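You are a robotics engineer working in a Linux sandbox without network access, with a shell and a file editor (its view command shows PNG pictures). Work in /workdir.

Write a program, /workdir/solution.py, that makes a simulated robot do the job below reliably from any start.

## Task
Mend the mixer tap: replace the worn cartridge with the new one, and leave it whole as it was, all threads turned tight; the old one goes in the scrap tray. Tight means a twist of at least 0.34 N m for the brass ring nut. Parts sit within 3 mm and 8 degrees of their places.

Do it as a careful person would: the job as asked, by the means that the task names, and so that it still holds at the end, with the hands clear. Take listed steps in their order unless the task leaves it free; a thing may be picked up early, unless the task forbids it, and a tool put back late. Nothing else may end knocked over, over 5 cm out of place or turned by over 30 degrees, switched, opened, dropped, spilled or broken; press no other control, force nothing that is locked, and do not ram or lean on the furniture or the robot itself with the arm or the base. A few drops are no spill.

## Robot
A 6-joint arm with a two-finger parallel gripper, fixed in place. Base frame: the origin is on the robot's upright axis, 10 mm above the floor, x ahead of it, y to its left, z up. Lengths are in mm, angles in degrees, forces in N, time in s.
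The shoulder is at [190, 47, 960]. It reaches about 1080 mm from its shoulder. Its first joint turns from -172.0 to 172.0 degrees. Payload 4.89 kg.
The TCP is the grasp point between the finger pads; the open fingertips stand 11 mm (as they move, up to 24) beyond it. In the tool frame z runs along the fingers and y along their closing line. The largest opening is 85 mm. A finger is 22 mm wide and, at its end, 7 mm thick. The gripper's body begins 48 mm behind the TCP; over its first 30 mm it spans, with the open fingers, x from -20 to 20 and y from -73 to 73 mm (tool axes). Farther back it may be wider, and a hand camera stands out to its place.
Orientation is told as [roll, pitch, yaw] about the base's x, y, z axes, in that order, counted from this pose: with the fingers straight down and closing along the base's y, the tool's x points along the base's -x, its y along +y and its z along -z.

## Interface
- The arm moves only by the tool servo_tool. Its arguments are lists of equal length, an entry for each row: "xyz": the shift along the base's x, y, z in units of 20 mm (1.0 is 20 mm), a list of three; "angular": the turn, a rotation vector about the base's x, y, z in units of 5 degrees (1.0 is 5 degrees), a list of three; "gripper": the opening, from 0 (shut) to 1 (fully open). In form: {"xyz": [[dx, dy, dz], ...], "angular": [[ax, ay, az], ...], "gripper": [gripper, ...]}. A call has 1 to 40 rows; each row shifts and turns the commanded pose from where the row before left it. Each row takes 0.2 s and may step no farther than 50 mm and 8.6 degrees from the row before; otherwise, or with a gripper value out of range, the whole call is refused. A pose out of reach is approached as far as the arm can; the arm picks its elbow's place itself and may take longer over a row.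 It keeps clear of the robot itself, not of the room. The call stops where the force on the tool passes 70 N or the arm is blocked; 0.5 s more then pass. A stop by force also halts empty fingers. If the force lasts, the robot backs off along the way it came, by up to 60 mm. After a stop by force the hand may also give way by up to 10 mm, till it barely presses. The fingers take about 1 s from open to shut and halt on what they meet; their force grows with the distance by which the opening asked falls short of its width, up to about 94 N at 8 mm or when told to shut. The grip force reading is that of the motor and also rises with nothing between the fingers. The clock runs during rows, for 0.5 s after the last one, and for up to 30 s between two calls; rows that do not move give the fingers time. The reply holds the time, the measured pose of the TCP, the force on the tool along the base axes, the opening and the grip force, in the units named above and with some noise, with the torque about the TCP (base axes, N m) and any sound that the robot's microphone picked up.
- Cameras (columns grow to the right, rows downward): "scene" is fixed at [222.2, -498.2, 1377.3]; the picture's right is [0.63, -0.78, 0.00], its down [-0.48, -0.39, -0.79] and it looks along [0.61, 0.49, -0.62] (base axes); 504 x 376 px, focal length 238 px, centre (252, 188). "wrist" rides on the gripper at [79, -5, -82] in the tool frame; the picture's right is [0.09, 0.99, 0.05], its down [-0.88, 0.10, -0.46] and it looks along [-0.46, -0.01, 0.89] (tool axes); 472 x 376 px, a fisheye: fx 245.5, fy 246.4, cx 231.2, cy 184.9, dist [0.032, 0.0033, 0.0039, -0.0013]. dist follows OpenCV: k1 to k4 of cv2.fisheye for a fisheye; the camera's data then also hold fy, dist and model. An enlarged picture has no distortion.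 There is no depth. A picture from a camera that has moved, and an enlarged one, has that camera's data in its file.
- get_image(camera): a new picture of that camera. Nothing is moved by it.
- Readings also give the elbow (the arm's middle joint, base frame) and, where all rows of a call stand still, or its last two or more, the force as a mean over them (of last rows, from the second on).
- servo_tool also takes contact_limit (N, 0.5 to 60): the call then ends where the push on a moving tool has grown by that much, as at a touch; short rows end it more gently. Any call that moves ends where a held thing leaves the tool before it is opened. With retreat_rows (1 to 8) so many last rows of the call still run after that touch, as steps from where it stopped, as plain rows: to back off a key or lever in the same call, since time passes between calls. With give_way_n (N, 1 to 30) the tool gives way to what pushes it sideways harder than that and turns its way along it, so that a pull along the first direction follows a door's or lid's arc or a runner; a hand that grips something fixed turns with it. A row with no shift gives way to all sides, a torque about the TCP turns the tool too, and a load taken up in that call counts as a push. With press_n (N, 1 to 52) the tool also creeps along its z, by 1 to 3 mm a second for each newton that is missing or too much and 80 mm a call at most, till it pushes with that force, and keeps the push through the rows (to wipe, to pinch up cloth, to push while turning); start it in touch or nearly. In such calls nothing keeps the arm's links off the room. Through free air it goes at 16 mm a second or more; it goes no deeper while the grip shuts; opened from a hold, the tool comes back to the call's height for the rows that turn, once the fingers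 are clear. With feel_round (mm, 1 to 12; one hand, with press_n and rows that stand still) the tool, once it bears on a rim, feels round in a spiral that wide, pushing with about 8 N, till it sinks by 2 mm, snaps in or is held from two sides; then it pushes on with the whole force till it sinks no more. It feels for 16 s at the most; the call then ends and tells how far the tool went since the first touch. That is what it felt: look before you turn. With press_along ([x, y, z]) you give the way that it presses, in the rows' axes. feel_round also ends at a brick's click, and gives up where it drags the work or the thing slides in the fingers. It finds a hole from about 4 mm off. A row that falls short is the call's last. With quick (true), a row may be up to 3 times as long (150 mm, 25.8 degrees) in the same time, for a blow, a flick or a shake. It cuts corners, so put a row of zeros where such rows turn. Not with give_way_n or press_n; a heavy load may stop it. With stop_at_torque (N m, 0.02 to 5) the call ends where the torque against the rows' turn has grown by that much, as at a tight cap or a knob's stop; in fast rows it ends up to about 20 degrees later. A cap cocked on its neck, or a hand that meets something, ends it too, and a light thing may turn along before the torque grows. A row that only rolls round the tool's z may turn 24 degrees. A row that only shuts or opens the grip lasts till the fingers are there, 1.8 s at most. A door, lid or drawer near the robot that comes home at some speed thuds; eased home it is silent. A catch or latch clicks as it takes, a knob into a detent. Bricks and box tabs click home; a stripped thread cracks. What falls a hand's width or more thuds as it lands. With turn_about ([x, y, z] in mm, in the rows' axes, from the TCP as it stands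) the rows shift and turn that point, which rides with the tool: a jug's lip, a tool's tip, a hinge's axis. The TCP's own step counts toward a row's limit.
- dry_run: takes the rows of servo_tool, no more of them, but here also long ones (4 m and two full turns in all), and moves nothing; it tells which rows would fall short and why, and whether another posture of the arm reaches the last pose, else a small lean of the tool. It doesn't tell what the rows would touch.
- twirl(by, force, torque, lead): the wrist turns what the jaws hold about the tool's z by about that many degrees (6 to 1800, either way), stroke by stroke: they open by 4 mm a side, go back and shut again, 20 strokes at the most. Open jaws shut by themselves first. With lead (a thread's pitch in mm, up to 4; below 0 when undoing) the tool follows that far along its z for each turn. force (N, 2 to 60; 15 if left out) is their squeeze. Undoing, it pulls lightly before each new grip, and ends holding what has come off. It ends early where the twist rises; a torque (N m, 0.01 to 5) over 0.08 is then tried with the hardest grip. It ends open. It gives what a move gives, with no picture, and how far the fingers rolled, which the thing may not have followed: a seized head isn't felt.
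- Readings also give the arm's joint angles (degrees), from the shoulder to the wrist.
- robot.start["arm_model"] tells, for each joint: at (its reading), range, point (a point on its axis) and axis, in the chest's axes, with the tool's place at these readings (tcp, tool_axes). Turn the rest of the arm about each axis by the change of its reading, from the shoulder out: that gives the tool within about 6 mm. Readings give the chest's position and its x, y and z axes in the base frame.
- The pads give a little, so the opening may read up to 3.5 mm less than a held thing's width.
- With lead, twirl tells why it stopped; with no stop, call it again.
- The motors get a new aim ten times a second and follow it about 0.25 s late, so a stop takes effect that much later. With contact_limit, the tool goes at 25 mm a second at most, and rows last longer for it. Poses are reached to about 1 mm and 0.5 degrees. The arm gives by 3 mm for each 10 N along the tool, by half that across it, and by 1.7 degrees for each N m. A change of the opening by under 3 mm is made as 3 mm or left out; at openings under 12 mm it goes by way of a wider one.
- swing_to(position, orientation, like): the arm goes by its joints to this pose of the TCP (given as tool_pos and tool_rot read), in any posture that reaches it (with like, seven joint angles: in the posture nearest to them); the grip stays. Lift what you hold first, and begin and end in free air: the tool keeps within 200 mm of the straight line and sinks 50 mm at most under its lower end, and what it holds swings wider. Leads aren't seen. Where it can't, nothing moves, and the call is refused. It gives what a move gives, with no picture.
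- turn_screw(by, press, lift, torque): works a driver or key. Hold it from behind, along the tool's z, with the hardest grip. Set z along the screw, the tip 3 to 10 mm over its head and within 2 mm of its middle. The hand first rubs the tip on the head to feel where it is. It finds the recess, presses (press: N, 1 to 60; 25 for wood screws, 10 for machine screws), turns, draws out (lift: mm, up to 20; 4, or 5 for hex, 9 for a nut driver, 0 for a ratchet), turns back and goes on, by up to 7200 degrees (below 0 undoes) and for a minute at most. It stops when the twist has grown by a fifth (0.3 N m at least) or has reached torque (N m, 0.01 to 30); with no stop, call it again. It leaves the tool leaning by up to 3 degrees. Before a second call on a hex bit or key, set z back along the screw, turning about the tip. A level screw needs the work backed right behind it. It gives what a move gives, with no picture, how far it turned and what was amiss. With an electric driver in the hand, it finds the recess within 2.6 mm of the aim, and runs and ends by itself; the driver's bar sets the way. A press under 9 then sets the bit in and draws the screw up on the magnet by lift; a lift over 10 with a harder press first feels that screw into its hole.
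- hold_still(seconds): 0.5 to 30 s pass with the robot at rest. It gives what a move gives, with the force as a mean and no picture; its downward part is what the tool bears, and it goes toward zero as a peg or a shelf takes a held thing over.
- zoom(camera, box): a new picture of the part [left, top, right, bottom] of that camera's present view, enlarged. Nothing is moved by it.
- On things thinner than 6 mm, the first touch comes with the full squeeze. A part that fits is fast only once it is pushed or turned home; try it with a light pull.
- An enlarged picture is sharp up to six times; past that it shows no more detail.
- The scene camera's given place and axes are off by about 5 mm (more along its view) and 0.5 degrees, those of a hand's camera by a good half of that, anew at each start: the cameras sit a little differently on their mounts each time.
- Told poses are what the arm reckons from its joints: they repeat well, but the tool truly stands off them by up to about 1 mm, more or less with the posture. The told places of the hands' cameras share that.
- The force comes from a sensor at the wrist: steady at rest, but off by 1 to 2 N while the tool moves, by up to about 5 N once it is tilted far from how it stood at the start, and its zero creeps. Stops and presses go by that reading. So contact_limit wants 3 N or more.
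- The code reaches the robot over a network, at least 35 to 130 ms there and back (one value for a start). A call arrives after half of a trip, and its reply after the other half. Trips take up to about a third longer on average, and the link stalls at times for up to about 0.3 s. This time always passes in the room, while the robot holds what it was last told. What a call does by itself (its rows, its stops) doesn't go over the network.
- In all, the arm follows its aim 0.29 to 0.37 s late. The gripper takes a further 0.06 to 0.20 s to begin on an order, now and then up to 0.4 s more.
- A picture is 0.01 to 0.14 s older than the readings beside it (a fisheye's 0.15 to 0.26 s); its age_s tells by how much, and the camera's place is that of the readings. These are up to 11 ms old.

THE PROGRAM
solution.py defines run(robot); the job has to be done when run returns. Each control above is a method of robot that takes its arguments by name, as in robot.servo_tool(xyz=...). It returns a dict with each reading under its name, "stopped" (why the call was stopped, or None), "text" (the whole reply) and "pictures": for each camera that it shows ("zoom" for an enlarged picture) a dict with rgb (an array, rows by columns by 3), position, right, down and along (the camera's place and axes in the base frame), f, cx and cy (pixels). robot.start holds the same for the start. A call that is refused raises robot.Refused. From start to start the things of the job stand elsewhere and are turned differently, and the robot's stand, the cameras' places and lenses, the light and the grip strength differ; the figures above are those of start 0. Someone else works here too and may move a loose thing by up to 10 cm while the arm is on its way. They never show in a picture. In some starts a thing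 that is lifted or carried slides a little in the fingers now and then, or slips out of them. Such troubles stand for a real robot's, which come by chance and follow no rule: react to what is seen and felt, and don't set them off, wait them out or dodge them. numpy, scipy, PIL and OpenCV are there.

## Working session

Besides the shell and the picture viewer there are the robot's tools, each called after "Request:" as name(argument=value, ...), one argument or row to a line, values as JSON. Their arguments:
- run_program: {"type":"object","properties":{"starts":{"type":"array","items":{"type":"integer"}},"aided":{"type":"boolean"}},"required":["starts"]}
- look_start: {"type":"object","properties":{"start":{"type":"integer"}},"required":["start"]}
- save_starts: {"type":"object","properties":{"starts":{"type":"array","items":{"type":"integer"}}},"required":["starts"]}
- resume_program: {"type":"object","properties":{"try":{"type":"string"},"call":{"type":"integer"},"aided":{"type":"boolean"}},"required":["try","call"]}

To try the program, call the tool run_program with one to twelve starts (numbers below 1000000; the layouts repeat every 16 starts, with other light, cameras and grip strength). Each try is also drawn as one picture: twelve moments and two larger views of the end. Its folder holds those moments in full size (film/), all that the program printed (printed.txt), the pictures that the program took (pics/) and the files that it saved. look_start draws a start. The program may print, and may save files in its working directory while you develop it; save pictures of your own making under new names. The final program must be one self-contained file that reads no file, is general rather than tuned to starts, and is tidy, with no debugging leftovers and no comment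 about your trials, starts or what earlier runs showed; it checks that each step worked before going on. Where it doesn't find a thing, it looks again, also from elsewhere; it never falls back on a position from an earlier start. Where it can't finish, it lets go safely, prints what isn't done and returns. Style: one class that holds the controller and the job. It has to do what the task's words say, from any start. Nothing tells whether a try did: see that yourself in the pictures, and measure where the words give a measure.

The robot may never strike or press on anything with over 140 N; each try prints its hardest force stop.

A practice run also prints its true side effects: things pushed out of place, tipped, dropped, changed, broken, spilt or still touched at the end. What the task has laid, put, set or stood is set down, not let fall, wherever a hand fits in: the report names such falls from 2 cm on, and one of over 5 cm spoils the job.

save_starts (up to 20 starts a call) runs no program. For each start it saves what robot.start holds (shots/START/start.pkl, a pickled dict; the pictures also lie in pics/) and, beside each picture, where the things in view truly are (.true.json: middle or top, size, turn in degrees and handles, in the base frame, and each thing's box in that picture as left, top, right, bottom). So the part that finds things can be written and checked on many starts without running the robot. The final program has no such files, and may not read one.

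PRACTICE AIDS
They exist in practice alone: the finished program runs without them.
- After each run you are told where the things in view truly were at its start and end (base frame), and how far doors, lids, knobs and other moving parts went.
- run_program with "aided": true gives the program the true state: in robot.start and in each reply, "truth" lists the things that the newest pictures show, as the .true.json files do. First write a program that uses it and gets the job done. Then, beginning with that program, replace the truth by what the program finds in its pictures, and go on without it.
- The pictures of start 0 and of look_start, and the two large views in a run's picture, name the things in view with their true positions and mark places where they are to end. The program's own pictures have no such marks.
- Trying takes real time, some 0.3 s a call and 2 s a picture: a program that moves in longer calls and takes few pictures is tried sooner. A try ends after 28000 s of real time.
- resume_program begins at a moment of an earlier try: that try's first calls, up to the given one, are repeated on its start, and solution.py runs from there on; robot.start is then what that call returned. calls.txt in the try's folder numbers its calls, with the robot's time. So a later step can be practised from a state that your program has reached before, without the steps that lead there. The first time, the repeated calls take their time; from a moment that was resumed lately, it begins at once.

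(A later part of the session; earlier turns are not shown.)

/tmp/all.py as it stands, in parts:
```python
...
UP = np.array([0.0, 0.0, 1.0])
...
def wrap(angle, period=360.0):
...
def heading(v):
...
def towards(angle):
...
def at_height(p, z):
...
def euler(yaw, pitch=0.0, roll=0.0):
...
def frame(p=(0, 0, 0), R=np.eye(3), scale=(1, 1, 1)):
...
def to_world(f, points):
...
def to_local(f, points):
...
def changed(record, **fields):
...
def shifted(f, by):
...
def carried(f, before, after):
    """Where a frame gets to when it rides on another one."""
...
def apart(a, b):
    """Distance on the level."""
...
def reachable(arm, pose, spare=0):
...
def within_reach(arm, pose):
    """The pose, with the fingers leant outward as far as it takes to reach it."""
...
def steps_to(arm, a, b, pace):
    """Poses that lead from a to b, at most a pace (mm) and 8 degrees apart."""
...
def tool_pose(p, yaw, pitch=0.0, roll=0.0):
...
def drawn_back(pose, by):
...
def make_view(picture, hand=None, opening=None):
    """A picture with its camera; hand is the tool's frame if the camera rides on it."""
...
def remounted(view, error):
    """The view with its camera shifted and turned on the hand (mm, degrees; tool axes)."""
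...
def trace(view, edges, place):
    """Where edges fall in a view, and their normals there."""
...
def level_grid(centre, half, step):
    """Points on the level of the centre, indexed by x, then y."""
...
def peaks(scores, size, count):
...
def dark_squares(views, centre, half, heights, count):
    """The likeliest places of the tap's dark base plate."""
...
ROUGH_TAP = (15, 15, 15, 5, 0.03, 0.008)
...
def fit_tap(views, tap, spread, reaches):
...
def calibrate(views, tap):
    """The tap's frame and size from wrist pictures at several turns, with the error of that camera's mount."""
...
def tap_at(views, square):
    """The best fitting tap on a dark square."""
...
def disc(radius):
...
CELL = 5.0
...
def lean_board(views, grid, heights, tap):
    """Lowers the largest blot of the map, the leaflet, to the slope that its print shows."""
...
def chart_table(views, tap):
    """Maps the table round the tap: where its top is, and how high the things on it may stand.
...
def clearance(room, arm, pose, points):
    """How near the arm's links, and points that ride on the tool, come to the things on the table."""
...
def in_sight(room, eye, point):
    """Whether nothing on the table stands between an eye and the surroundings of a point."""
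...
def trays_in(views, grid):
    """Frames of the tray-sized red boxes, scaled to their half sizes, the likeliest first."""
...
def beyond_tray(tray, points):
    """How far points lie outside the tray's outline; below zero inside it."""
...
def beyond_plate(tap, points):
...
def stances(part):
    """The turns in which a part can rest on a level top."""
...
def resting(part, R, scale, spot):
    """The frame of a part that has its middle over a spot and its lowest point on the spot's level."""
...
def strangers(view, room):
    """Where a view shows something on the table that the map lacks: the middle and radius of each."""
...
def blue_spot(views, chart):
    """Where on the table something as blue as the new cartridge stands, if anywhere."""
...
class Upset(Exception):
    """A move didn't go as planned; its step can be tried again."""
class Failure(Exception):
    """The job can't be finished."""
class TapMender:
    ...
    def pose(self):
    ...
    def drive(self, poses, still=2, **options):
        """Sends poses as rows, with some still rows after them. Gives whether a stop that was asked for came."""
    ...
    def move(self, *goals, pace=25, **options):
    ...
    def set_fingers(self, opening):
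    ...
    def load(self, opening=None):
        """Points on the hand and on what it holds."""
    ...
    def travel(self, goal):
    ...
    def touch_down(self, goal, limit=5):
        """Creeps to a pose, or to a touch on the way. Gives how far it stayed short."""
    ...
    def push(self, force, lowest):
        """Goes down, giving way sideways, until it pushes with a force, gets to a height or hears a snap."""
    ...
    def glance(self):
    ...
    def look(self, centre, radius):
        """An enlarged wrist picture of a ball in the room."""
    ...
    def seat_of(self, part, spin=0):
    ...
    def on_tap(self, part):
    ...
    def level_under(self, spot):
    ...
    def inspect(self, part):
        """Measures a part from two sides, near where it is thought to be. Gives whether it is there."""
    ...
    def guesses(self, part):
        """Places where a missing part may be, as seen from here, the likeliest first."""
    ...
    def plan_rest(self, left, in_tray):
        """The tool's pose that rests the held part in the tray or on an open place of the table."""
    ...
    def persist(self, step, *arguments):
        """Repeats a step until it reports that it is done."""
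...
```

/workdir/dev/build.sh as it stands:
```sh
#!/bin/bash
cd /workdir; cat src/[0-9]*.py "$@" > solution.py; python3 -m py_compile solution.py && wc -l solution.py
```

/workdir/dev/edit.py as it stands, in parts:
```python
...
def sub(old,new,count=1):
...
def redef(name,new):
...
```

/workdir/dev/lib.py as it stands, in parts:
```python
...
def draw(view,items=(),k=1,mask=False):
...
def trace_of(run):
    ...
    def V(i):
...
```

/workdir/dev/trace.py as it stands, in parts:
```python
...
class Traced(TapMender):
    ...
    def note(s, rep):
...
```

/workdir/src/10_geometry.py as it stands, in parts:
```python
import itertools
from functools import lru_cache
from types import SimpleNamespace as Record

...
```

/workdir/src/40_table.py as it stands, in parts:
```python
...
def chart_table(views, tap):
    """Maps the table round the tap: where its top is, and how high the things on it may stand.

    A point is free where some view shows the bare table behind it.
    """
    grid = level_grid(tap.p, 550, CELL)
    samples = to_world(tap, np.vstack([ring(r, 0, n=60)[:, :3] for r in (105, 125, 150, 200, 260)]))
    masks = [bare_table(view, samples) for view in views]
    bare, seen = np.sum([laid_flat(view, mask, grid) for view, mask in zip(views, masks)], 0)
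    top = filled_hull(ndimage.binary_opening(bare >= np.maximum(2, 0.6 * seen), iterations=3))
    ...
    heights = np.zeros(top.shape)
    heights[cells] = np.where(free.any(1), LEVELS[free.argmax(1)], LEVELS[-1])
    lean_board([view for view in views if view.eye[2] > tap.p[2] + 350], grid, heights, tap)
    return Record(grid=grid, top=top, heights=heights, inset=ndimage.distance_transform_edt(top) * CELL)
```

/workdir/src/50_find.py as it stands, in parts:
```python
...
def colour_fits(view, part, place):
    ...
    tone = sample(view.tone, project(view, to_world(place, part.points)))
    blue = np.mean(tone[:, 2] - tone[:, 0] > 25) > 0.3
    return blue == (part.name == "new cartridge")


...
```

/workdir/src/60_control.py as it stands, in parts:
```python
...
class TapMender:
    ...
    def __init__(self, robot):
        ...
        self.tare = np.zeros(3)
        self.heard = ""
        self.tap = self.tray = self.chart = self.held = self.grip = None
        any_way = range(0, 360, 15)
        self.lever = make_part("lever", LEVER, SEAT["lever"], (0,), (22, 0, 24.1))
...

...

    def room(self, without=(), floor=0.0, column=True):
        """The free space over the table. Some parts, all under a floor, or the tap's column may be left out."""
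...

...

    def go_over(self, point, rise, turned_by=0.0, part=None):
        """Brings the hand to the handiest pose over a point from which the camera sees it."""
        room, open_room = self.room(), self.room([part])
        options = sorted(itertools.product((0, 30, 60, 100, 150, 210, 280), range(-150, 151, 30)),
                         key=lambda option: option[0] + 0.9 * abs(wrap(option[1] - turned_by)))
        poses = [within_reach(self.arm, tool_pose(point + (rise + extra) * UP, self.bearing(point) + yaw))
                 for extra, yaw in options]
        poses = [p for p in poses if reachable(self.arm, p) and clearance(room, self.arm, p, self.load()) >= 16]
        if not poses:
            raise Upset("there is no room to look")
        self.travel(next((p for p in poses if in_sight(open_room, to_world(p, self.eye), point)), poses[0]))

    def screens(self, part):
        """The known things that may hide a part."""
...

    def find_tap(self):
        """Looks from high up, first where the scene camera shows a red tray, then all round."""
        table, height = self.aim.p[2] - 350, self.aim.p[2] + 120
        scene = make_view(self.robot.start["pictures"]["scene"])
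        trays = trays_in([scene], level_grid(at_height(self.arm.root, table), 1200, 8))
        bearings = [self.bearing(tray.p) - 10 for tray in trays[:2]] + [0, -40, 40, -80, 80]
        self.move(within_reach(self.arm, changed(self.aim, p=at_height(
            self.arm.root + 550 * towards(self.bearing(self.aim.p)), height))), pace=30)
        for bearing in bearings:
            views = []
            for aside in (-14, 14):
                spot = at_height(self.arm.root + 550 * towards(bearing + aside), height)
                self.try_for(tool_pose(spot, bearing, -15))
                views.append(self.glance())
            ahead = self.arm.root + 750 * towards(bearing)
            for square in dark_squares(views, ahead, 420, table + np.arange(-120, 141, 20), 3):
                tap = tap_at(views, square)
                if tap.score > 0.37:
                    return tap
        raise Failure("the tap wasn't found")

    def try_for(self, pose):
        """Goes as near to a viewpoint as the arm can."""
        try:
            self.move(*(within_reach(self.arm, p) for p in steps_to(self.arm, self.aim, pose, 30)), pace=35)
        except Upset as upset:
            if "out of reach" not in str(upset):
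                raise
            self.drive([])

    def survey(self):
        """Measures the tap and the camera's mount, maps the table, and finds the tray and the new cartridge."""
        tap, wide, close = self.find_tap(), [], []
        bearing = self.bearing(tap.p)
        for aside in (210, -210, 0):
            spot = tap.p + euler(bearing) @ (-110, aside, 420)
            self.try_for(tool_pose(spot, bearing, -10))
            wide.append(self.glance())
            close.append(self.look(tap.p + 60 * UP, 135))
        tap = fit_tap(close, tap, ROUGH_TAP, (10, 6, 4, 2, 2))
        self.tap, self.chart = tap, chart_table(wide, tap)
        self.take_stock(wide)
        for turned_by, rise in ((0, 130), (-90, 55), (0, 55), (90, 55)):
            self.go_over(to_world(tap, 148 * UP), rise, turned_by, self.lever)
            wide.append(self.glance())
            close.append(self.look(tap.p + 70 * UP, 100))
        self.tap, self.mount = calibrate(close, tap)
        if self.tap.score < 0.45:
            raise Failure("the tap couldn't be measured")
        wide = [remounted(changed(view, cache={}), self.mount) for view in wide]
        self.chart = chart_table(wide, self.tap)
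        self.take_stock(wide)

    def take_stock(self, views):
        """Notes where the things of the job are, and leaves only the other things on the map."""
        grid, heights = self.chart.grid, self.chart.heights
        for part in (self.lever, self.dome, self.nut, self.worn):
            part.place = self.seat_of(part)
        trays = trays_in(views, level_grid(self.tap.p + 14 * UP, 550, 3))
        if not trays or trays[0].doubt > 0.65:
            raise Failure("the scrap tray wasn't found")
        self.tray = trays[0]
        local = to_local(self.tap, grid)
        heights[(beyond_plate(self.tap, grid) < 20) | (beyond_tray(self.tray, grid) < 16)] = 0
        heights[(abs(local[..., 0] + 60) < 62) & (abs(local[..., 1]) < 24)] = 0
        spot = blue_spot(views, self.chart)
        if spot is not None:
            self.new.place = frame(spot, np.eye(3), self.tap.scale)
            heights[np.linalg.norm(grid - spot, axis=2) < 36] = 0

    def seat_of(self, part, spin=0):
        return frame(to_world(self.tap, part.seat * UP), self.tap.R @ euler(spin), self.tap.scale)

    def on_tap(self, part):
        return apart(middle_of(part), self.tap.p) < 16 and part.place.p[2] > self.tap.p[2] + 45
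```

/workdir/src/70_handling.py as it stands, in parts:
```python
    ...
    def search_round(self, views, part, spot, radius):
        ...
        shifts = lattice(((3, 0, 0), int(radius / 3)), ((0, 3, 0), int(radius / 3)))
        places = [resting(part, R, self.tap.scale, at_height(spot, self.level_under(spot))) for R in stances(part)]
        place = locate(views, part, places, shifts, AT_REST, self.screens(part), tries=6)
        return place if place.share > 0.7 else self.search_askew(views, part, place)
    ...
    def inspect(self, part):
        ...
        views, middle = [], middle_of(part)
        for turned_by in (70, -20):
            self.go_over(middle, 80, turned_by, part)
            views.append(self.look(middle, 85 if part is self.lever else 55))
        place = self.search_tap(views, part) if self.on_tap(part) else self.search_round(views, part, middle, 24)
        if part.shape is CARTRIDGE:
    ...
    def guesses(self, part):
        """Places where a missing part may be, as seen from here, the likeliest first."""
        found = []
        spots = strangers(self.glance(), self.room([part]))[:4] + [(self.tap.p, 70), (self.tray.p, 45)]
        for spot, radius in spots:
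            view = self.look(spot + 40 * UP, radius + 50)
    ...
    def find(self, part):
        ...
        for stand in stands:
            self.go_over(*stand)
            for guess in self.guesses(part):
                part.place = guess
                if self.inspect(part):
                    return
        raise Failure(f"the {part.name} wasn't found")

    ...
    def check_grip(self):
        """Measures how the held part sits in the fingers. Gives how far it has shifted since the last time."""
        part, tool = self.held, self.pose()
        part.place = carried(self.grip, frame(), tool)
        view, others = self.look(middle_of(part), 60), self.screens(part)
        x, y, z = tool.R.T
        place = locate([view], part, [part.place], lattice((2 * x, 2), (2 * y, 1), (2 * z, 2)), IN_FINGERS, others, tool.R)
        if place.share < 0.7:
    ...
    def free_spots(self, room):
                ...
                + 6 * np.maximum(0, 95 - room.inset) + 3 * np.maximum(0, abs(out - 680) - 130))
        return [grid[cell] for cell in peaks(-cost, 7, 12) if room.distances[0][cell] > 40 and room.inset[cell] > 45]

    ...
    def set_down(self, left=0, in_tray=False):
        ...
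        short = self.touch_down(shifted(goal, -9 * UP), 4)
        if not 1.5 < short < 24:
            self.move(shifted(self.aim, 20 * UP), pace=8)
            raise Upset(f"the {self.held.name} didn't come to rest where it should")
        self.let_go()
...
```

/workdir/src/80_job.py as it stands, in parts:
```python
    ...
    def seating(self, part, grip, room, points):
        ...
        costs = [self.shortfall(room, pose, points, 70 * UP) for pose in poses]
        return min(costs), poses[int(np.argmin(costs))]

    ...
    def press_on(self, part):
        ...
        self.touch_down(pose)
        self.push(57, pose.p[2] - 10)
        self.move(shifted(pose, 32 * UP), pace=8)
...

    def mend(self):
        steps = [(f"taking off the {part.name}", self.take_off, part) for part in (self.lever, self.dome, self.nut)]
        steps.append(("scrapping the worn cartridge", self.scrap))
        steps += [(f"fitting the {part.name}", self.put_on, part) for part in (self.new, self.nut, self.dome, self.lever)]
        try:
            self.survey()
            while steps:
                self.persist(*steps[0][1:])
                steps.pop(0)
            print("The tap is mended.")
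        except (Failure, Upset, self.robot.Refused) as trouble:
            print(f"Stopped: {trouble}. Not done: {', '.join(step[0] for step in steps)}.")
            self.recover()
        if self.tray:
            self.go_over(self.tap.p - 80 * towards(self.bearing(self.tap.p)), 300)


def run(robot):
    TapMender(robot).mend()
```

View /tmp/a.png

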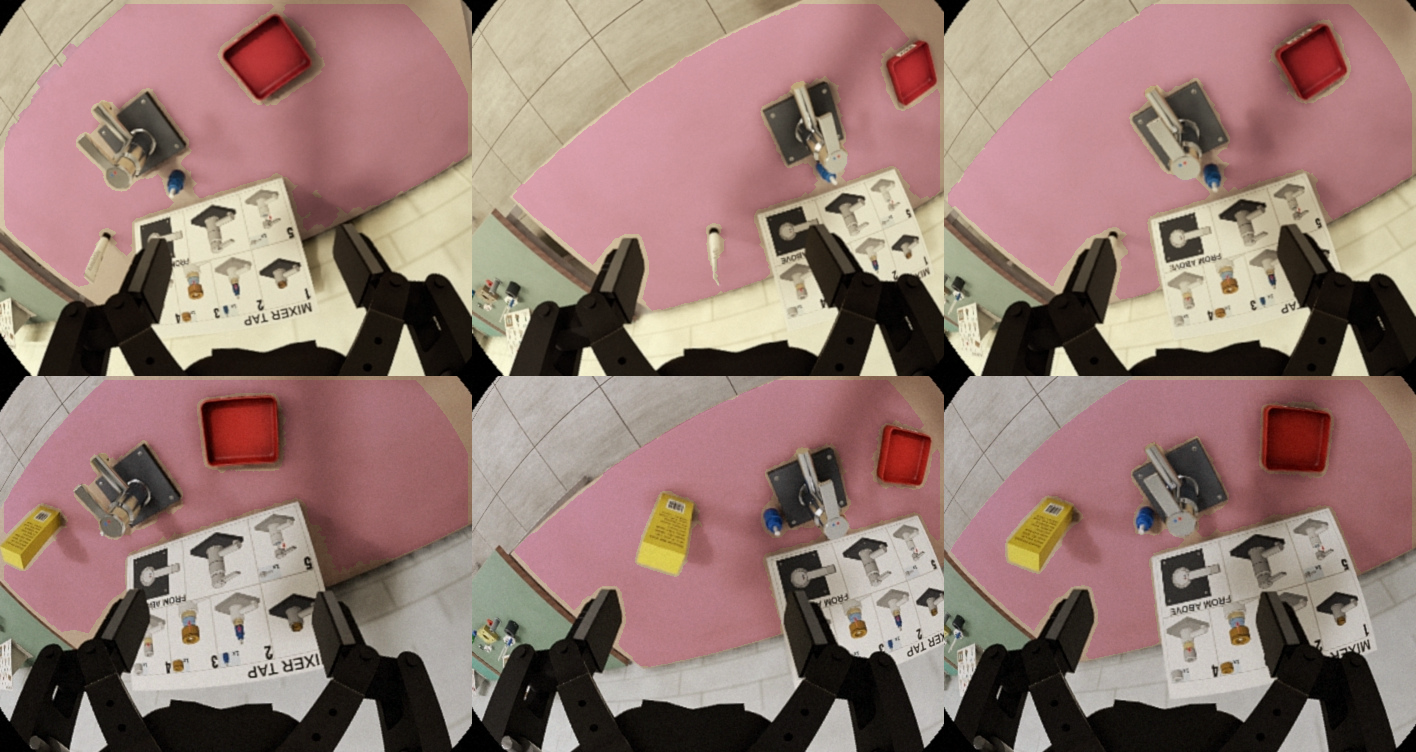

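```bash
cd /workdir && cut -c1-330 runs/019_start3/log.txt | head; python3 - <<'E'
import pickle
d=pickle.load(open('/workdir/runs/019_start3/trace.pkl','rb'))['start']
print({k:d[k] for k in ('tool_pos','tool_rot','joint angles','elbow')})
import glob
for f in sorted(glob.glob('/workdir/shots/*/start.pkl'),key=lambda f:int(f.split('/')[3]))[:16]:
    d=pickle.load(open(f,'rb')); print(f.split('/')[3],d['tool_pos'],d['tool_rot'],d['joint angles'][0],d['joint angles'][6])
E
for s in 4 7; do echo == $s; grep -E '!!|recover|guesses|False|stand_up|press_on' runs/019_start$s/log.txt | grep -v -E '= (take_off|put_on|scrap)' | cut -c1-170 | head -24; done; grep -E 'proud' runs/019_start[145679]/log.txt | awk '{printf "%s ", $NF} END {print ""}'
```

```text
   0  survey
   1    . [ -35.8 -545.1 1285.6] off [ -0.6  -3.4 -26.9] F [-0.6  0.1 -0.1] T [-0.02, -0.07, -0.01] g 85.2 0.1 out of reach out of reach, approached as far as the arm can: row 4 (row 4: the arm would meet the robot's body; short by 3.0 mm and 0.0 degrees
   1    !! find_tap out of reach
   1   !! survey out of reach
   1  recover
   3   . [ -35.9 -545.2 1286.6] off [  0.   -0.2 -34. ] F [-0.8  0.4  0.3] T [-0.06, -0.11, -0.01] g 85.2 0.1 out of reach out of reach, approached as far as the arm can: row 1 (row 1: the arm would meet the robot's body; short by 16.0 mm and 0.0 degree
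{'tool_pos': [-38.2, -558.6, 1192.5], 'tool_rot': [0.0, -0.2, 0.0], 'joint angles': [-113.7, 8.6, 0.0, 73.4, 81.9, 89.8, -113.8], 'elbow': [41.1, -61.1, 1379.9]}
0 [317.6, -315.9, 1154.4] [0.0, -0.1, 0.1] -70.0 -70.1
1 [265.9, -506.0, 1025.4] [0.0, 0.0, 0.0] -82.1 -82.0
2 [306.6, -315.0, 1108.8] [-0.1, 0.1, -0.1] -71.4 -71.3
3 [-38.2, -558.6, 1192.5] [0.0, -0.2, 0.0] -113.7 -113.8
4 [524.7, -165.6, 1050.1] [0.0, 0.0, 0.0] -35.4 -35.4
5 [335.4, -533.7, 1009.3] [-0.1, 0.0, 0.0] -75.6 -75.6
6 [482.1, -10.6, 1234.9] [0.0, -0.1, 0.0] -19.9 -19.9
7 [585.5, 274.2, 1053.0] [0.0, 0.0, -0.1] 14.5 14.6
8 [572.5, -117.0, 1152.3] [0.0, 0.0, 0.0] -27.6 -27.6
9 [460.6, -377.0, 953.8] [0.0, 0.0, 0.0] -57.4 -57.4
10 [390.6, 204.3, 950.7] [0.0, 0.0, 0.0] 11.5 11.5
11 [528.9, 132.8, 1126.7] [0.0, -0.1, 0.0] -0.2 -0.1
12 [544.3, -31.3, 1128.4] [0.1, 0.0, 0.1] -19.8 -19.9
13 [421.7, -267.3, 1067.7] [0.0, 0.0, 0.0] -53.8 -53.8
14 [189.3, -424.9, 1121.2] [0.0, 0.0, 0.0] -90.7 -90.7
15 [393.1, -433.8, 1009.5] [0.0, 0.0, -0.1] -66.7 -66.6
== 4
 455   press_on lever
== 7
inf 0.4 inf 4.3 0.3 inf -0.2 inf 1.3 0.1 inf 0.7 inf 5.4 0.0 inf -0.2 inf 1.0 0.7 inf 0.3 inf 3.9 0.5 inf -0.4 inf 0.2 inf 0.1 inf 5.6 0.1 inf 1.0 -0.1 inf 0.5 inf -0.1 inf 3.4 -0.1 inf -1.3 inf 0.3 inf 0.5 inf 4.2 0.7 inf -0.6 inf 0.1 
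```

```bash
cd /workdir && python3 - <<'E'
import pickle,glob,json,numpy as np
def az(p): return round(np.degrees(np.arctan2(p[1]-47,p[0]-190))), round(np.hypot(p[1]-47,p[0]-190))
for f in sorted(glob.glob('/workdir/shots/*/start.pkl'),key=lambda f:int(f.split('/')[3]))[:20]:
    d=pickle.load(open(f,'rb')); p=d['pictures']['scene']['position']
    t=json.load(open(glob.glob(f.replace('start.pkl','pics/*scene*.true.json'))[0])); t=t if isinstance(t,list) else t.get('things') or list(t.values())[0]
    T={x['name']:x for x in t}
    print(f.split('/')[3],'tool',az(d['tool_pos']),round(d['tool_pos'][2]),'cam',np.round(p),az(p),'tap',[az(T[n]['centre']) for n in T if 'dome' in n or n=='scrap tray'])
E
grep -E 'offer|snap|press_on|proud' runs/019_start4/log.txt | cut -c1-200 | tail -9; sed -n '/offer lever/,/put_on/p' runs/019_start4/log.txt | cut -c1-170 | tail -22
```

```text
0 tool (-71, 385) 1154 cam [ 222. -498. 1377.] (-87, 546) tap [(-18, 734)]
1 tool (-82, 558) 1025 cam [ 221. -649. 1452.] (-87, 697) tap [(-26, 751)]
2 tool (-72, 380) 1109 cam [ 400. -647. 1380.] (-73, 725) tap [(-36, 669)]
3 tool (-111, 647) 1192 cam [ 220. -650. 1622.] (-88, 697) tap [(-90, 783)]
4 tool (-32, 397) 1050 cam [  51.  647. 1281.] (103, 616) tap [(29, 543)]
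5 tool (-76, 599) 1009 cam [ 402.  497. 1268.] (65, 497) tap [(-22, 715)]
6 tool (-11, 298) 1235 cam [  52. -498. 1620.] (-104, 563) tap [(-22, 686)]
7 tool (30, 456) 1053 cam [  52. -498. 1308.] (-104, 562) tap [(-24, 657)]
8 tool (-23, 416) 1152 cam [  52.  497. 1385.] (107, 471) tap [(-29, 722), (-7, 556)]
9 tool (-57, 503) 954 cam [ 403. -650. 1416.] (-73, 728) tap [(-23, 677)]
10 tool (38, 255) 951 cam [  53. -499. 1278.] (-104, 563) tap [(-14, 621), (-4, 441)]
11 tool (14, 350) 1127 cam [ 399. -498. 1580.] (-69, 584) tap [(-24, 691), (0, 526)]
12 tool (-12, 363) 1128 cam [  52. -498. 1444.] (-104, 562) tap [(-32, 702), (-12, 589)]
13 tool (-54, 390) 1068 cam [  52. -500. 1508.] (-104, 564) tap [(-45, 701)]
14 tool (-90, 472) 1121 cam [  53. -649. 1499.] (-101, 710) tap [(-33, 633)]
15 tool (-67, 522) 1010 cam [ 402.  498. 1470.] (65, 498) tap [(-19, 616)]
 386   offer dome
 410    . [666.7 307.5 760. ] off [-0.2 -0.1  4.4] F [-0.9 -0.8  9.1] T [-0.06, 0.04, 0.03] g 51.7 24.9  heard: snap
 419   = proud -0.2
 424   = proud inf
 424   offer lever
 455   = proud 1.0
 455   press_on lever
 463    . [667.3 307.1 829.1] off [ 0.1 -0.8 10.7] F [-4.9 -1.4 23.6] T [-0.17, 0.21, 0.02] g 0.0 43.0  heard: snap
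 469   = proud 0.7
 424   offer lever
 424    pick_up lever f
 424     = choose_grasp [<[771.5 198.  681.6] t180 y-180> 16 None]
 426     = recheck lever True <[771.9 198.1 656.6] t0 y15 s0.76> v73 ERR [ 0.4 -1.1  1.3] tilt 0/0 yaw 1
 428     = touch_down 0.4
 431     = check_grip lever 2.5 <[772.7 198.4 669.6] t1 y14 s0.69> v74 ERR [ 0.9 -0.6  0.8] tilt 1/0 yaw 0
 433    = check_grip lever 2.0 <[668.8 308.5 814.7] t1 y44 s0.63> v75 ERR [ 1.7  0.6 -0.1] tilt 1/1 yaw 2
 436     . [667.1 308.1 820.4] off [ 0.9  1.2 10.1] F [ 1.5  2.3 -0.8] T [-0.11, -0.05, 0.01] g 44.0 20.6 stopped in row 11: the force on the tool changed by as much as w
 437     . [667.  308.2 819.7] off [0.8 1.3 9.4] F [ 3.3  2.7 -2.1] T [-0.17, -0.1, 0.01] g 44.0 20.3 stopped in row 4: the force on the tool changed by as much as was as
 437    = touch_down 9.6
 438    . [667.2 307.9 817.8] off [-0.1 -0.5  1.6] F [2.1 4.3 1.9] T [-0.08, -0.07, 0.02] g 44.0 20.3 
 443    . [667.5 308.1 804.1] off [-0.1 -0.9  5.4] F [-0.6  0.2 10. ] T [-0.02, -0.06, 0.0] g 44.0 20.1 
 444    . [667.6 307.8 803.5] off [-0.  -1.2  7.8] F [-1.  -0.  15.6] T [-0.06, 0.04, 0.0] g 44.0 20.3 
 445    . [667.7 308.  802.2] off [ 0.1 -1.   7.9] F [-0.7  0.3 15.8] T [-0.07, 0.09, -0.01] g 44.0 20.5 
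 446    . [667.6 307.9 800.8] off [-0.  -1.1  7.7] F [-0.9  0.2 15.8] T [-0.04, 0.08, 0.0] g 44.0 20.2 
 447    . [667.5 307.7 801.1] off [-0.1 -0.2  0.3] F [ 2.5  4.  -0.3] T [-0.01, -0.04, 0.01] g 44.0 20.0 
 450  = put_on False
```

```bash
cd /workdir && ls runs/019_start3 runs/019_start3/film | head -30; python3 dev/mont.py /tmp/a.png 2 700 $(ls runs/019_start3/film/* | head -1) $(ls shots/3/pics/*scene.png)
```

```text
runs/019_start3:
calls.txt
film
film.png
log.txt
pics
printed.txt
solution.py
trace.pkl

runs/019_start3/film:
00_0s.png
01_0s.png
02_0s.png
03_6s.png
04_6s.png
05_6s.png
06_6s.png
07_6s.png
08_6s.png
09_6s.png
10_6s.png
11_6s.png
```

View /tmp/a.png

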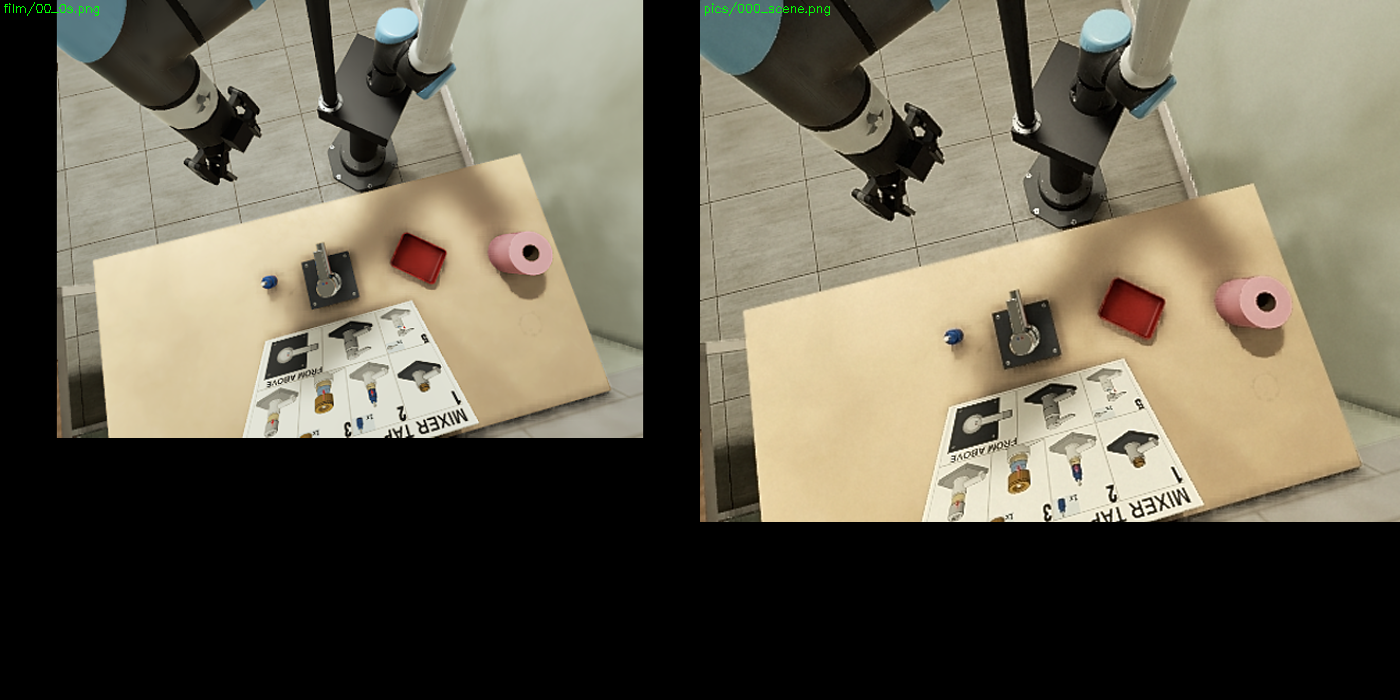

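```bash
cd /workdir && sed -n '/offer dome/,/offer lever/p' runs/019_start6/log.txt | cut -c1-170 | tail -19; cat > /tmp/c.py <<'E'
exec(open('/workdir/dev/lib.py').read())
for s in (1,4,5,6,7,9):
    d=trace_of(f'019_start{s}'); out=[]
    for n,m in (('tap lever',)*2,('chrome dome',)*2,('brass ring nut',)*2,('worn cartridge','new cartridge')):
        a=next(v['truth'][n] for v in d.views if n in v['truth']); b=d.truth[m]
        out.append(f"{np.array(b['centre'])-a['centre']} y{wrap(b['yaw']-a['yaw']):.0f} t{b['tilt']}")
    print(s,*out)
print(d.truth['chrome dome'])
E
python3 /tmp/c.py
```

```text
 340    . [ 824.2 -213.6  975.6] off [-0.5  0.3 11.1] F [-1.9  1.6 21.7] T [0.13, 0.02, 0.02] g 30.8 2.4 
 341    . [ 824.  -213.8  975.6] off [-0.5 -0.  14.6] F [-2.2  2.1 27.1] T [0.19, 0.06, 0.03] g 30.8 3.2 
 342    . [ 824.2 -213.5  975.5] off [-0.1  0.1 18. ] F [-4.1  2.4 34. ] T [0.2, 0.12, 0.02] g 31.2 4.8 
 343    . [ 823.9 -213.6  975.5] off [-0.1 -0.2 21.5] F [-1.8  1.7 39.3] T [0.14, 0.2, 0.02] g 31.2 5.4 
 344    . [ 824.1 -213.1  975.3] off [ 0.3  0.2 24.8] F [-3.3  2.  44.6] T [0.14, 0.27, 0.02] g 31.2 6.6 
 345    . [ 823.6 -213.3  974.5] off [ 0.  -0.2 27.5] F [-3.8  1.5 50.1] T [0.08, 0.27, 0.03] g 31.6 7.1  heard: snap
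 346  = put_on False
 346  put_on dome
 346   find dome
 351     = search_tap <[ 825.  -213.5  911.5] t1 y-0 s0.92>
 351    = inspect dome True <[ 824.9 -213.7  911.5] t0 y-0 s0.92> v70 ERR [0.9 0.3 2.6] tilt 0/0 yaw 3
 351   = proud -0.1
 351  = put_on True
 351  put_on lever
 351   find lever
 356     = search_round <[ 734.  -363.4  832.9] t0 y0 s0.80>
 356    = inspect lever True <[ 734.1 -363.5  832.9] t0 y0 s0.80> v72 ERR [ 0.3 -0.5  2.3] tilt 0/0 yaw 0
 356   = proud inf
 356   offer lever
1 [0. 0. 0.] y0 t0 [0. 0. 0.] y13 t0 [0. 0. 0.] y10 t0 [0. 0. 0.] y-180 t0
4 [-1.  0.  0.] y-1 t0 [0. 0. 0.] y0 t0 [0. 0. 0.] y12 t0 [0. 0. 0.] y0 t0
5 [0. 1. 0.] y-1 t0 [0. 0. 0.] y-13 t0 [0. 0. 0.] y-65 t0 [0. 0. 0.] y-1 t0
6 [0. 1. 0.] y-1 t0 [ 0.  0. -2.] y-18 t0 [ 0.  0. -1.] y-68 t0 [0. 0. 0.] y179 t0
7 [0. 1. 0.] y-1 t0 [0. 0. 0.] y-14 t0 [0. 0. 0.] y-126 t0 [0. 0. 0.] y-180 t0
9 [1. 0. 0.] y1 t0 [0. 0. 0.] y1 t0 [ 0.  0. -1.] y163 t0 [0. 0. 0.] y1 t0
{'name': 'chrome dome', 'centre': [814.0, -216.0, 731.0], 'size': [50.0, 50.0, 38.0], 'yaw': -84.0, 'tilt': 0, 'foot_top_z': [712.0, 750.0]}
```

```bash
cd /workdir && cat > /tmp/c.py <<'E'
exec(open('/workdir/dev/lib.py').read())
ims=[]
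for s in (1,5,6):
    d=trace_of(f'019_start{s}'); row=[]
    for e in d.events:
        if 'cartridge' in e['part'] and e['kind']=='inspect':
            for i in e['views'][:1+(e['part'][0]=='n')]:
                v=d.V(i); im=cv2.resize(draw(v),(260,260),interpolation=cv2.INTER_AREA); t=v.truth.get(e['part']); cv2.putText(im,f"{t and round(wrap(t['yaw']-heading(v.eye-e['place'].p)))}",(4,16),0,0.5,(0,0,255)); row.append(im)
    ims.append(np.hstack(row[:6]))
    if s==6: print([(v['call'],v['truth']['chrome dome']['centre'][2]) for v in d.views if 'chrome dome' in v['truth']][::6], [(v['call'],v['truth']['brass ring nut']['centre'][2]) for v in d.views if 'brass ring nut' in v['truth']][::5])
cv2.imwrite('/tmp/a.png',np.vstack(ims))
E
python3 /tmp/c.py; sed -n '/offer dome/,/press_on/p' runs/019_start6/log.txt | cut -c1-150 | tail -16
```

```text
[(3, 932.0), (13, 932.0), (22, 932.0), (33, 932.0), (59, 932.0), (84, 851.0), (133, 851.0), (160, 851.0), (177, 851.0), (220, 851.0), (288, 851.0), (304, 1012.0), (354, 930.0), (387, 930.0)] [(39, 930.0), (84, 930.0), (130, 844.0), (146, 844.0), (168, 844.0), (211, 844.0), (225, 858.0), (288, 929.0), (302, 929.0), (349, 929.0), (364, 929.0)]
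 314    = touch_down 1.0
 316    . [ 825.  -214.1  938.3] off [ 0.3 -0.2  2.3] F [-0.9 -0.3  5.4] T [0.08, -0.03, 0.02] g 55.2 30.2 
 317    . [ 825.1 -214.2  938.2] off [ 0.4 -0.3  5.7] F [-1.7  0.1 11.1] T [0.14, 0.02, 0.01] g 55.2 29.7 
 318    . [ 825.2 -214.1  938.2] off [ 0.5 -0.2  8.4] F [-1.1 -1.  16.4] T [0.13, 0.04, 0.01] g 55.2 30.0 
 319    . [ 825.2 -214.1  938.1] off [ 0.5 -0.2  9.4] F [-3.3  0.7 18.5] T [0.12, 0.09, 0.02] g 55.2 29.8 
 320    . [ 825.2 -214.   938.1] off [ 0.8 -0.2 10.4] F [-1.8 -0.8 20.2] T [0.12, 0.08, 0.02] g 55.2 30.2 
 321    . [ 825.1 -214.1  938.1] off [ 0.8 -0.2 13.9] F [-0.4  0.4 27. ] T [0.12, 0.14, 0.01] g 55.2 30.3 
 322    . [ 824.9 -214.3  937.5] off [ 0.6 -0.4 16.8] F [-1.   0.8 31.9] T [0.18, 0.04, 0.03] g 55.2 30.7 
 323    . [ 825.1 -214.4  932.9] off [ 0.8 -0.5 15.7] F [-0.7  1.1 30.7] T [0.05, 0.06, 0.04] g 55.2 30.2 
 327  = put_on False
 327  put_on dome
 327   find dome
 332     = search_tap <[ 825.2 -214.2  912.6] t0 y-1 s0.93>
 332    = inspect dome True <[ 825.1 -214.3  912.6] t0 y-1 s0.93> v68 ERR [ 1.1 -0.3  1.6] tilt 0/0 yaw 2
 332   = proud 1.0
 332   press_on dome
```

View /tmp/a.png

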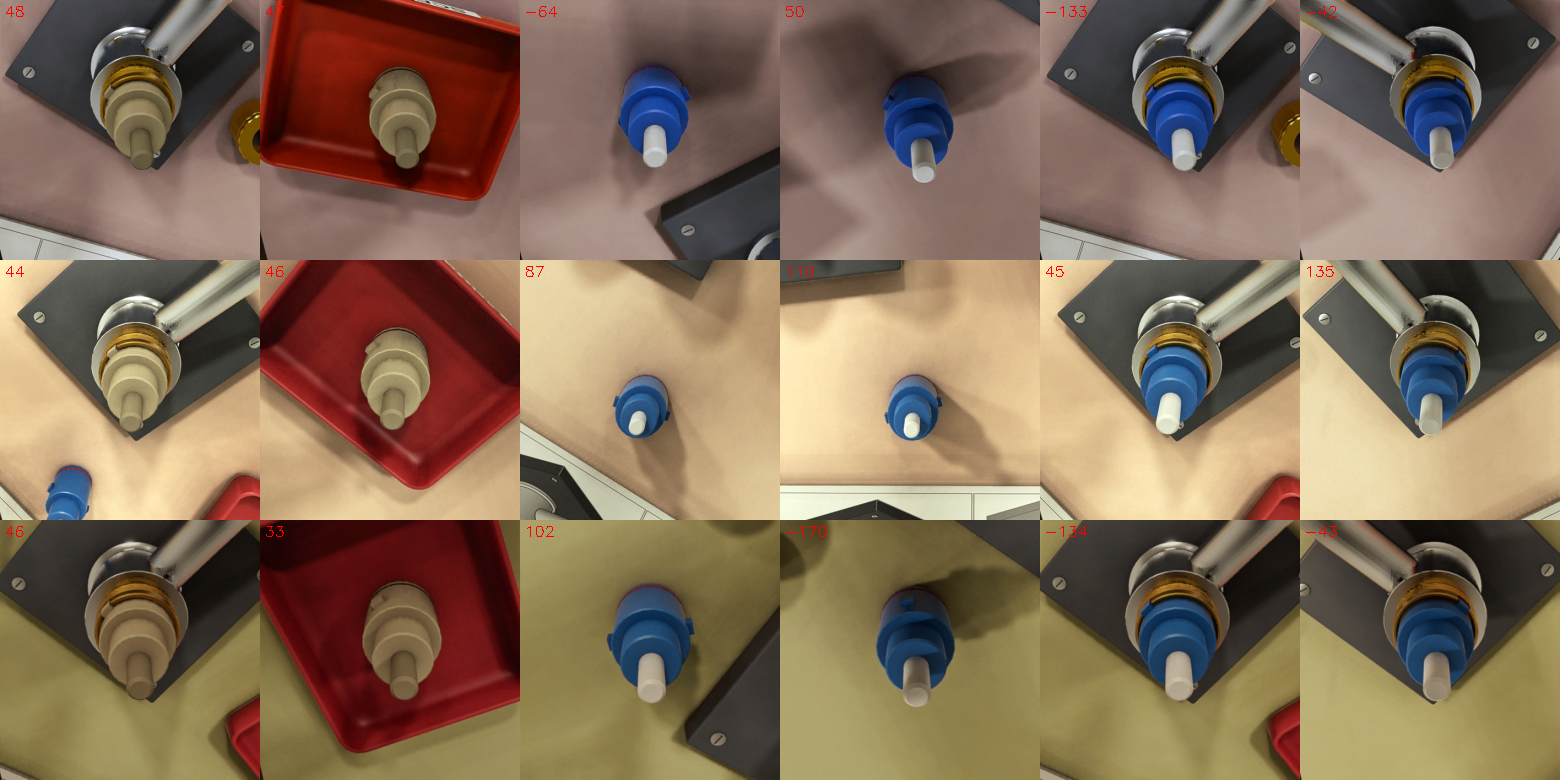

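```bash
cd /workdir && cat > /tmp/e.py <<'E'
exec(open('/workdir/dev/edit.py').read())
sub('''    lean_board([view''','''    inset = ndimage.distance_transform_edt(top) * CELL
    heights *= ndimage.binary_dilation(ndimage.binary_opening((heights > 0) & (inset > 12), disc(1)), disc(3))
    lean_board([view''')
sub("inset=ndimage.distance_transform_edt(top) * CELL)","inset=inset)")
sub("tone[:, 2] - tone[:, 0] > 25","tone[:, 2] - tone[:, 0] > 50")
sub('''        self.heard = ""
        self.tap''','''        self.heard = ""
        self.shunned = []
        self.tap''')
redef('go_over','''
    def go_over(self, point, rise, turned_by=0.0, part=None):
        """Brings the hand to the handiest pose over a point from which the camera sees it, if there is one."""
        room, open_room = self.room(), self.room([part])
        options = sorted(itertools.product((0, 30, 60, 100, 150, 210, 280), range(-150, 151, 30)),
                         key=lambda option: option[0] + 0.9 * abs(wrap(option[1] - turned_by)))
        poses = [within_reach(self.arm, tool_pose(point + (rise + extra) * UP, self.bearing(point) + yaw))
                 for extra, yaw in options]
        poses = [p for p in poses if reachable(self.arm, p) and clearance(room, self.arm, p, self.load()) >= 16]
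        if poses:
            self.travel(next((p for p in poses if in_sight(open_room, to_world(p, self.eye), point)), poses[0]))
        return bool(poses)
''')
redef('find_tap','''
    def find_tap(self):
        """Looks from high up, first where the scene camera shows a red tray, then all round."""
        table, height = self.aim.p[2] - 350, self.aim.p[2] + 120
        scene = make_view(self.robot.start["pictures"]["scene"])
        trays = trays_in([scene], level_grid(at_height(self.arm.root, table), 1200, 8))

        def lookout(angle):
            return at_height(self.arm.root + 550 * towards(angle), height)

        self.try_for(changed(self.aim, p=lookout(self.bearing(self.aim.p))))
        for bearing in [self.bearing(tray.p) - 10 for tray in trays[:2]] + [-20, 20, -60, 60, -100]:
            views = []
            for aside in (-14, 14):
                self.try_for(tool_pose(lookout(bearing + aside), bearing, -15))
                views.append(self.glance())
            ahead = self.arm.root + 750 * towards(bearing)
            for square in dark_squares(views, ahead, 420, table + np.arange(-120, 141, 20), 3):
                tap = tap_at(views, square)
                if tap.score > 0.37:
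                    return tap
        raise Failure("the tap wasn't found")
''')
redef('try_for','''
    def try_for(self, pose):
        """Goes as near to a pose as the arm can, ducking a little if the robot's own frame is in the way."""
        for duck in (0, 25, 50):
            poses = steps_to(self.arm, self.aim, shifted(pose, -duck * UP), 30)
            try:
                return self.move(*(within_reach(self.arm, p) for p in poses), pace=35)
            except Upset as upset:
                if "out of reach" not in str(upset):
                    raise
            self.drive([])
            if apart(self.aim.p, pose.p) < 50:
                return False
''')
redef('survey','''
    def survey(self):
        """Measures the tap and the camera's mount, maps the table, and finds the tray and the new cartridge."""
        tap, wide, close = self.find_tap(), [], []
        bearing = self.bearing(tap.p)
        for aside in (210, -210, 0, 400, -400):
            self.try_for(tool_pose(tap.p + euler(bearing) @ (-110, aside, 420), bearing, -10))
            wide.append(self.glance())
            if len(close) < 3:
                close.append(self.look(tap.p + 60 * UP, 135))
            if len(close) == 3 and self.spot_tray(wide, tap.p):
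                break
        else:
            raise Failure("the scrap tray wasn't found")
        self.tap = fit_tap(close, tap, ROUGH_TAP, (10, 6, 4, 2, 2))
        self.take_stock(wide)
        self.go_over(self.tray.p, 300)
        wide.append(self.glance())
        for turned_by, rise in ((0, 130), (-90, 55), (0, 55), (90, 55)):
            self.go_over(to_world(self.tap, 148 * UP), rise, turned_by, self.lever)
            wide.append(self.glance())
            close.append(self.look(self.tap.p + 70 * UP, 100))
        self.tap, self.mount = calibrate(close, self.tap)
        if self.tap.score < 0.45:
            raise Failure("the tap couldn't be measured")
        wide = [remounted(changed(view, cache={}), self.mount) for view in wide]
        self.spot_tray(wide, self.tap.p)
        self.take_stock(wide)

    def spot_tray(self, views, near):
        """Notes the tray if the views show it round a point of the table."""
        trays = [tray for tray in trays_in(views, level_grid(near + 14 * UP, 550, 3)) if tray.doubt < 0.65]
        self.tray = trays[0] if trays else self.tray
        return bool(trays)
''')
redef('take_stock','''
    def take_stock(self, views):
        """Maps the table and notes where the things of the job are; only the other things stay on the map."""
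        self.chart = chart_table(views, self.tap)
        grid, heights = self.chart.grid, self.chart.heights
        for part in (self.lever, self.dome, self.nut, self.worn):
            part.place = self.seat_of(part)
        local = to_local(self.tap, grid)
        heights[(beyond_plate(self.tap, grid) < 20) | (beyond_tray(self.tray, grid) < 28)] = 0
        heights[(abs(local[..., 0] + 60) < 62) & (abs(local[..., 1]) < 24)] = 0
        self.spot_new(views)

    def spot_new(self, views):
        """Notes roughly where the new cartridge is, if the views show it, and takes it off the map."""
        spot = blue_spot(views, self.chart)
        if spot is not None:
            self.new.place = frame(spot, np.eye(3), self.tap.scale)
            away = np.linalg.norm(self.chart.grid - spot, axis=2)
            self.chart.heights[(away < 36) | ((away < 70) & (self.chart.heights < 45))] = 0
        return spot
''')
sub('''        for turned_by in (70, -20):
            self.go_over(middle, 80, turned_by, part)
''','''        for turned_by in (70, -20):
            if not self.go_over(middle, 80, turned_by, part):
                return False
''')
sub('''        found = []
        spots = strangers(self.glance(), self.room([part]))[:4] + [(self.tap.p, 70), (self.tray.p, 45)]
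''','''        found, glance = [], self.glance()
        spots = strangers(glance, self.room([part]))[:4] + [(self.tap.p, 70), (self.tray.p, 45)]
        if part is self.new and self.spot_new([glance]) is not None:
            spots.insert(0, (part.place.p, 45))
''')
sub('''            self.go_over(*stand)
            for guess in self.guesses(part):
                part.place = guess
                if self.inspect(part):
                    return
''','''            for guess in self.guesses(part) if self.go_over(*stand) else ():
                part.place = guess
                if self.inspect(part):
                    return
''')
sub('''        part, tool = self.held, self.pose()
        part.place = carried(self.grip, frame(), tool)
''','''        part, tool = self.held, self.pose()
        part.place = carried(self.grip, frame(), tool)
        if not self.gripping():
            raise Upset(f"the {part.name} isn't in the fingers")
''')
sub('''    def room(self''','''    def gripping(self):
        """Whether something keeps the fingers from the opening that was asked."""
        return self.reading["grip_width"] > self.opening + 1

    def room(self''')
sub('''        return [grid[cell] for cell in peaks(-cost''','''        for spot in self.shunned:
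            cost += 900 * (np.linalg.norm((grid - spot)[..., :2], axis=2) < 80)
        return [grid[cell] for cell in peaks(-cost''')
sub('''        if not 1.5 < short < 24:
''','''        if not 1.5 < short < 24:
            self.shunned.append(goal.p)
''')
sub('''        return min(costs), poses[int(np.argmin(costs))]''','''        costs[0] -= 30 * (part is self.dome)
        return min(costs), poses[int(np.argmin(costs))]''')
sub('''        places = [resting(part, R, self.tap.scale, at_height(spot, self.level_under(spot))) for R in stances(part)]
''','''        spot, yaw = at_height(spot, self.level_under(spot)), heading(part.place.R[:, 0]) if part.place else 0
        places = [resting(part, euler(yaw) @ R, self.tap.scale, spot) for R in stances(part)]
''')
sub("self.push(57, pose","self.push(60, pose")
redef('recover','''
    def put_aside(self):
        """Brings the held part over an open place, unless it still sits on the tap."""
        self.held.place = carried(self.grip, frame(), self.pose())
        if not self.on_tap(self.held) or self.held.place.p[2] > self.seat_of(self.held).p[2] + 8:
            self.travel(shifted(self.plan_rest(20, False)[0], 45 * UP))

    def recover(self):
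        """After an upset: lets things settle, lowers what is still held until it rests, and backs the hand off."""
        self.note(self.robot.hold_still(seconds=1.5))
        self.aim = self.pose()
        for action in (self.put_aside, lambda: self.touch_down(changed(self.aim, p=at_height(self.aim.p, self.tap.p[2])), 4)):
            with suppress(Upset):
                if self.held and self.gripping():
                    action()
        if self.held:
            self.held.place, self.held = carried(self.grip, frame(), self.pose()), None
        with suppress(Upset):
            self.set_fingers(self.reading["grip_width"] + 12)
            self.try_for(drawn_back(self.aim, 45))
''')
sub("import itertools\n","import itertools\nfrom contextlib import suppress\n")
redef('mend','''
    def mend(self):
        steps = [(f"taking off the {part.name}", self.take_off, part) for part in (self.lever, self.dome, self.nut)]
        steps.append(("scrapping the worn cartridge", self.scrap))
        steps += [(f"fitting the {part.name}", self.put_on, part) for part in (self.new, self.nut, self.dome, self.lever)]
        steps.append(("the last look into the tray", self.scrap))
        try:
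            self.survey()
            while steps:
                self.persist(*steps[0][1:])
                steps.pop(0)
            print("The tap is mended.")
        except (Failure, Upset, self.robot.Refused) as trouble:
            print(f"Stopped: {trouble}. Not done: {', '.join(step[0] for step in steps)}.")
            self.recover()
        if self.chart:
            with suppress(Upset):
                self.go_over(self.tap.p - 80 * towards(self.bearing(self.tap.p)), 300)
''')
E
python3 /tmp/e.py && dev/build.sh dev/trace.py
```

```text
1899 solution.py
```

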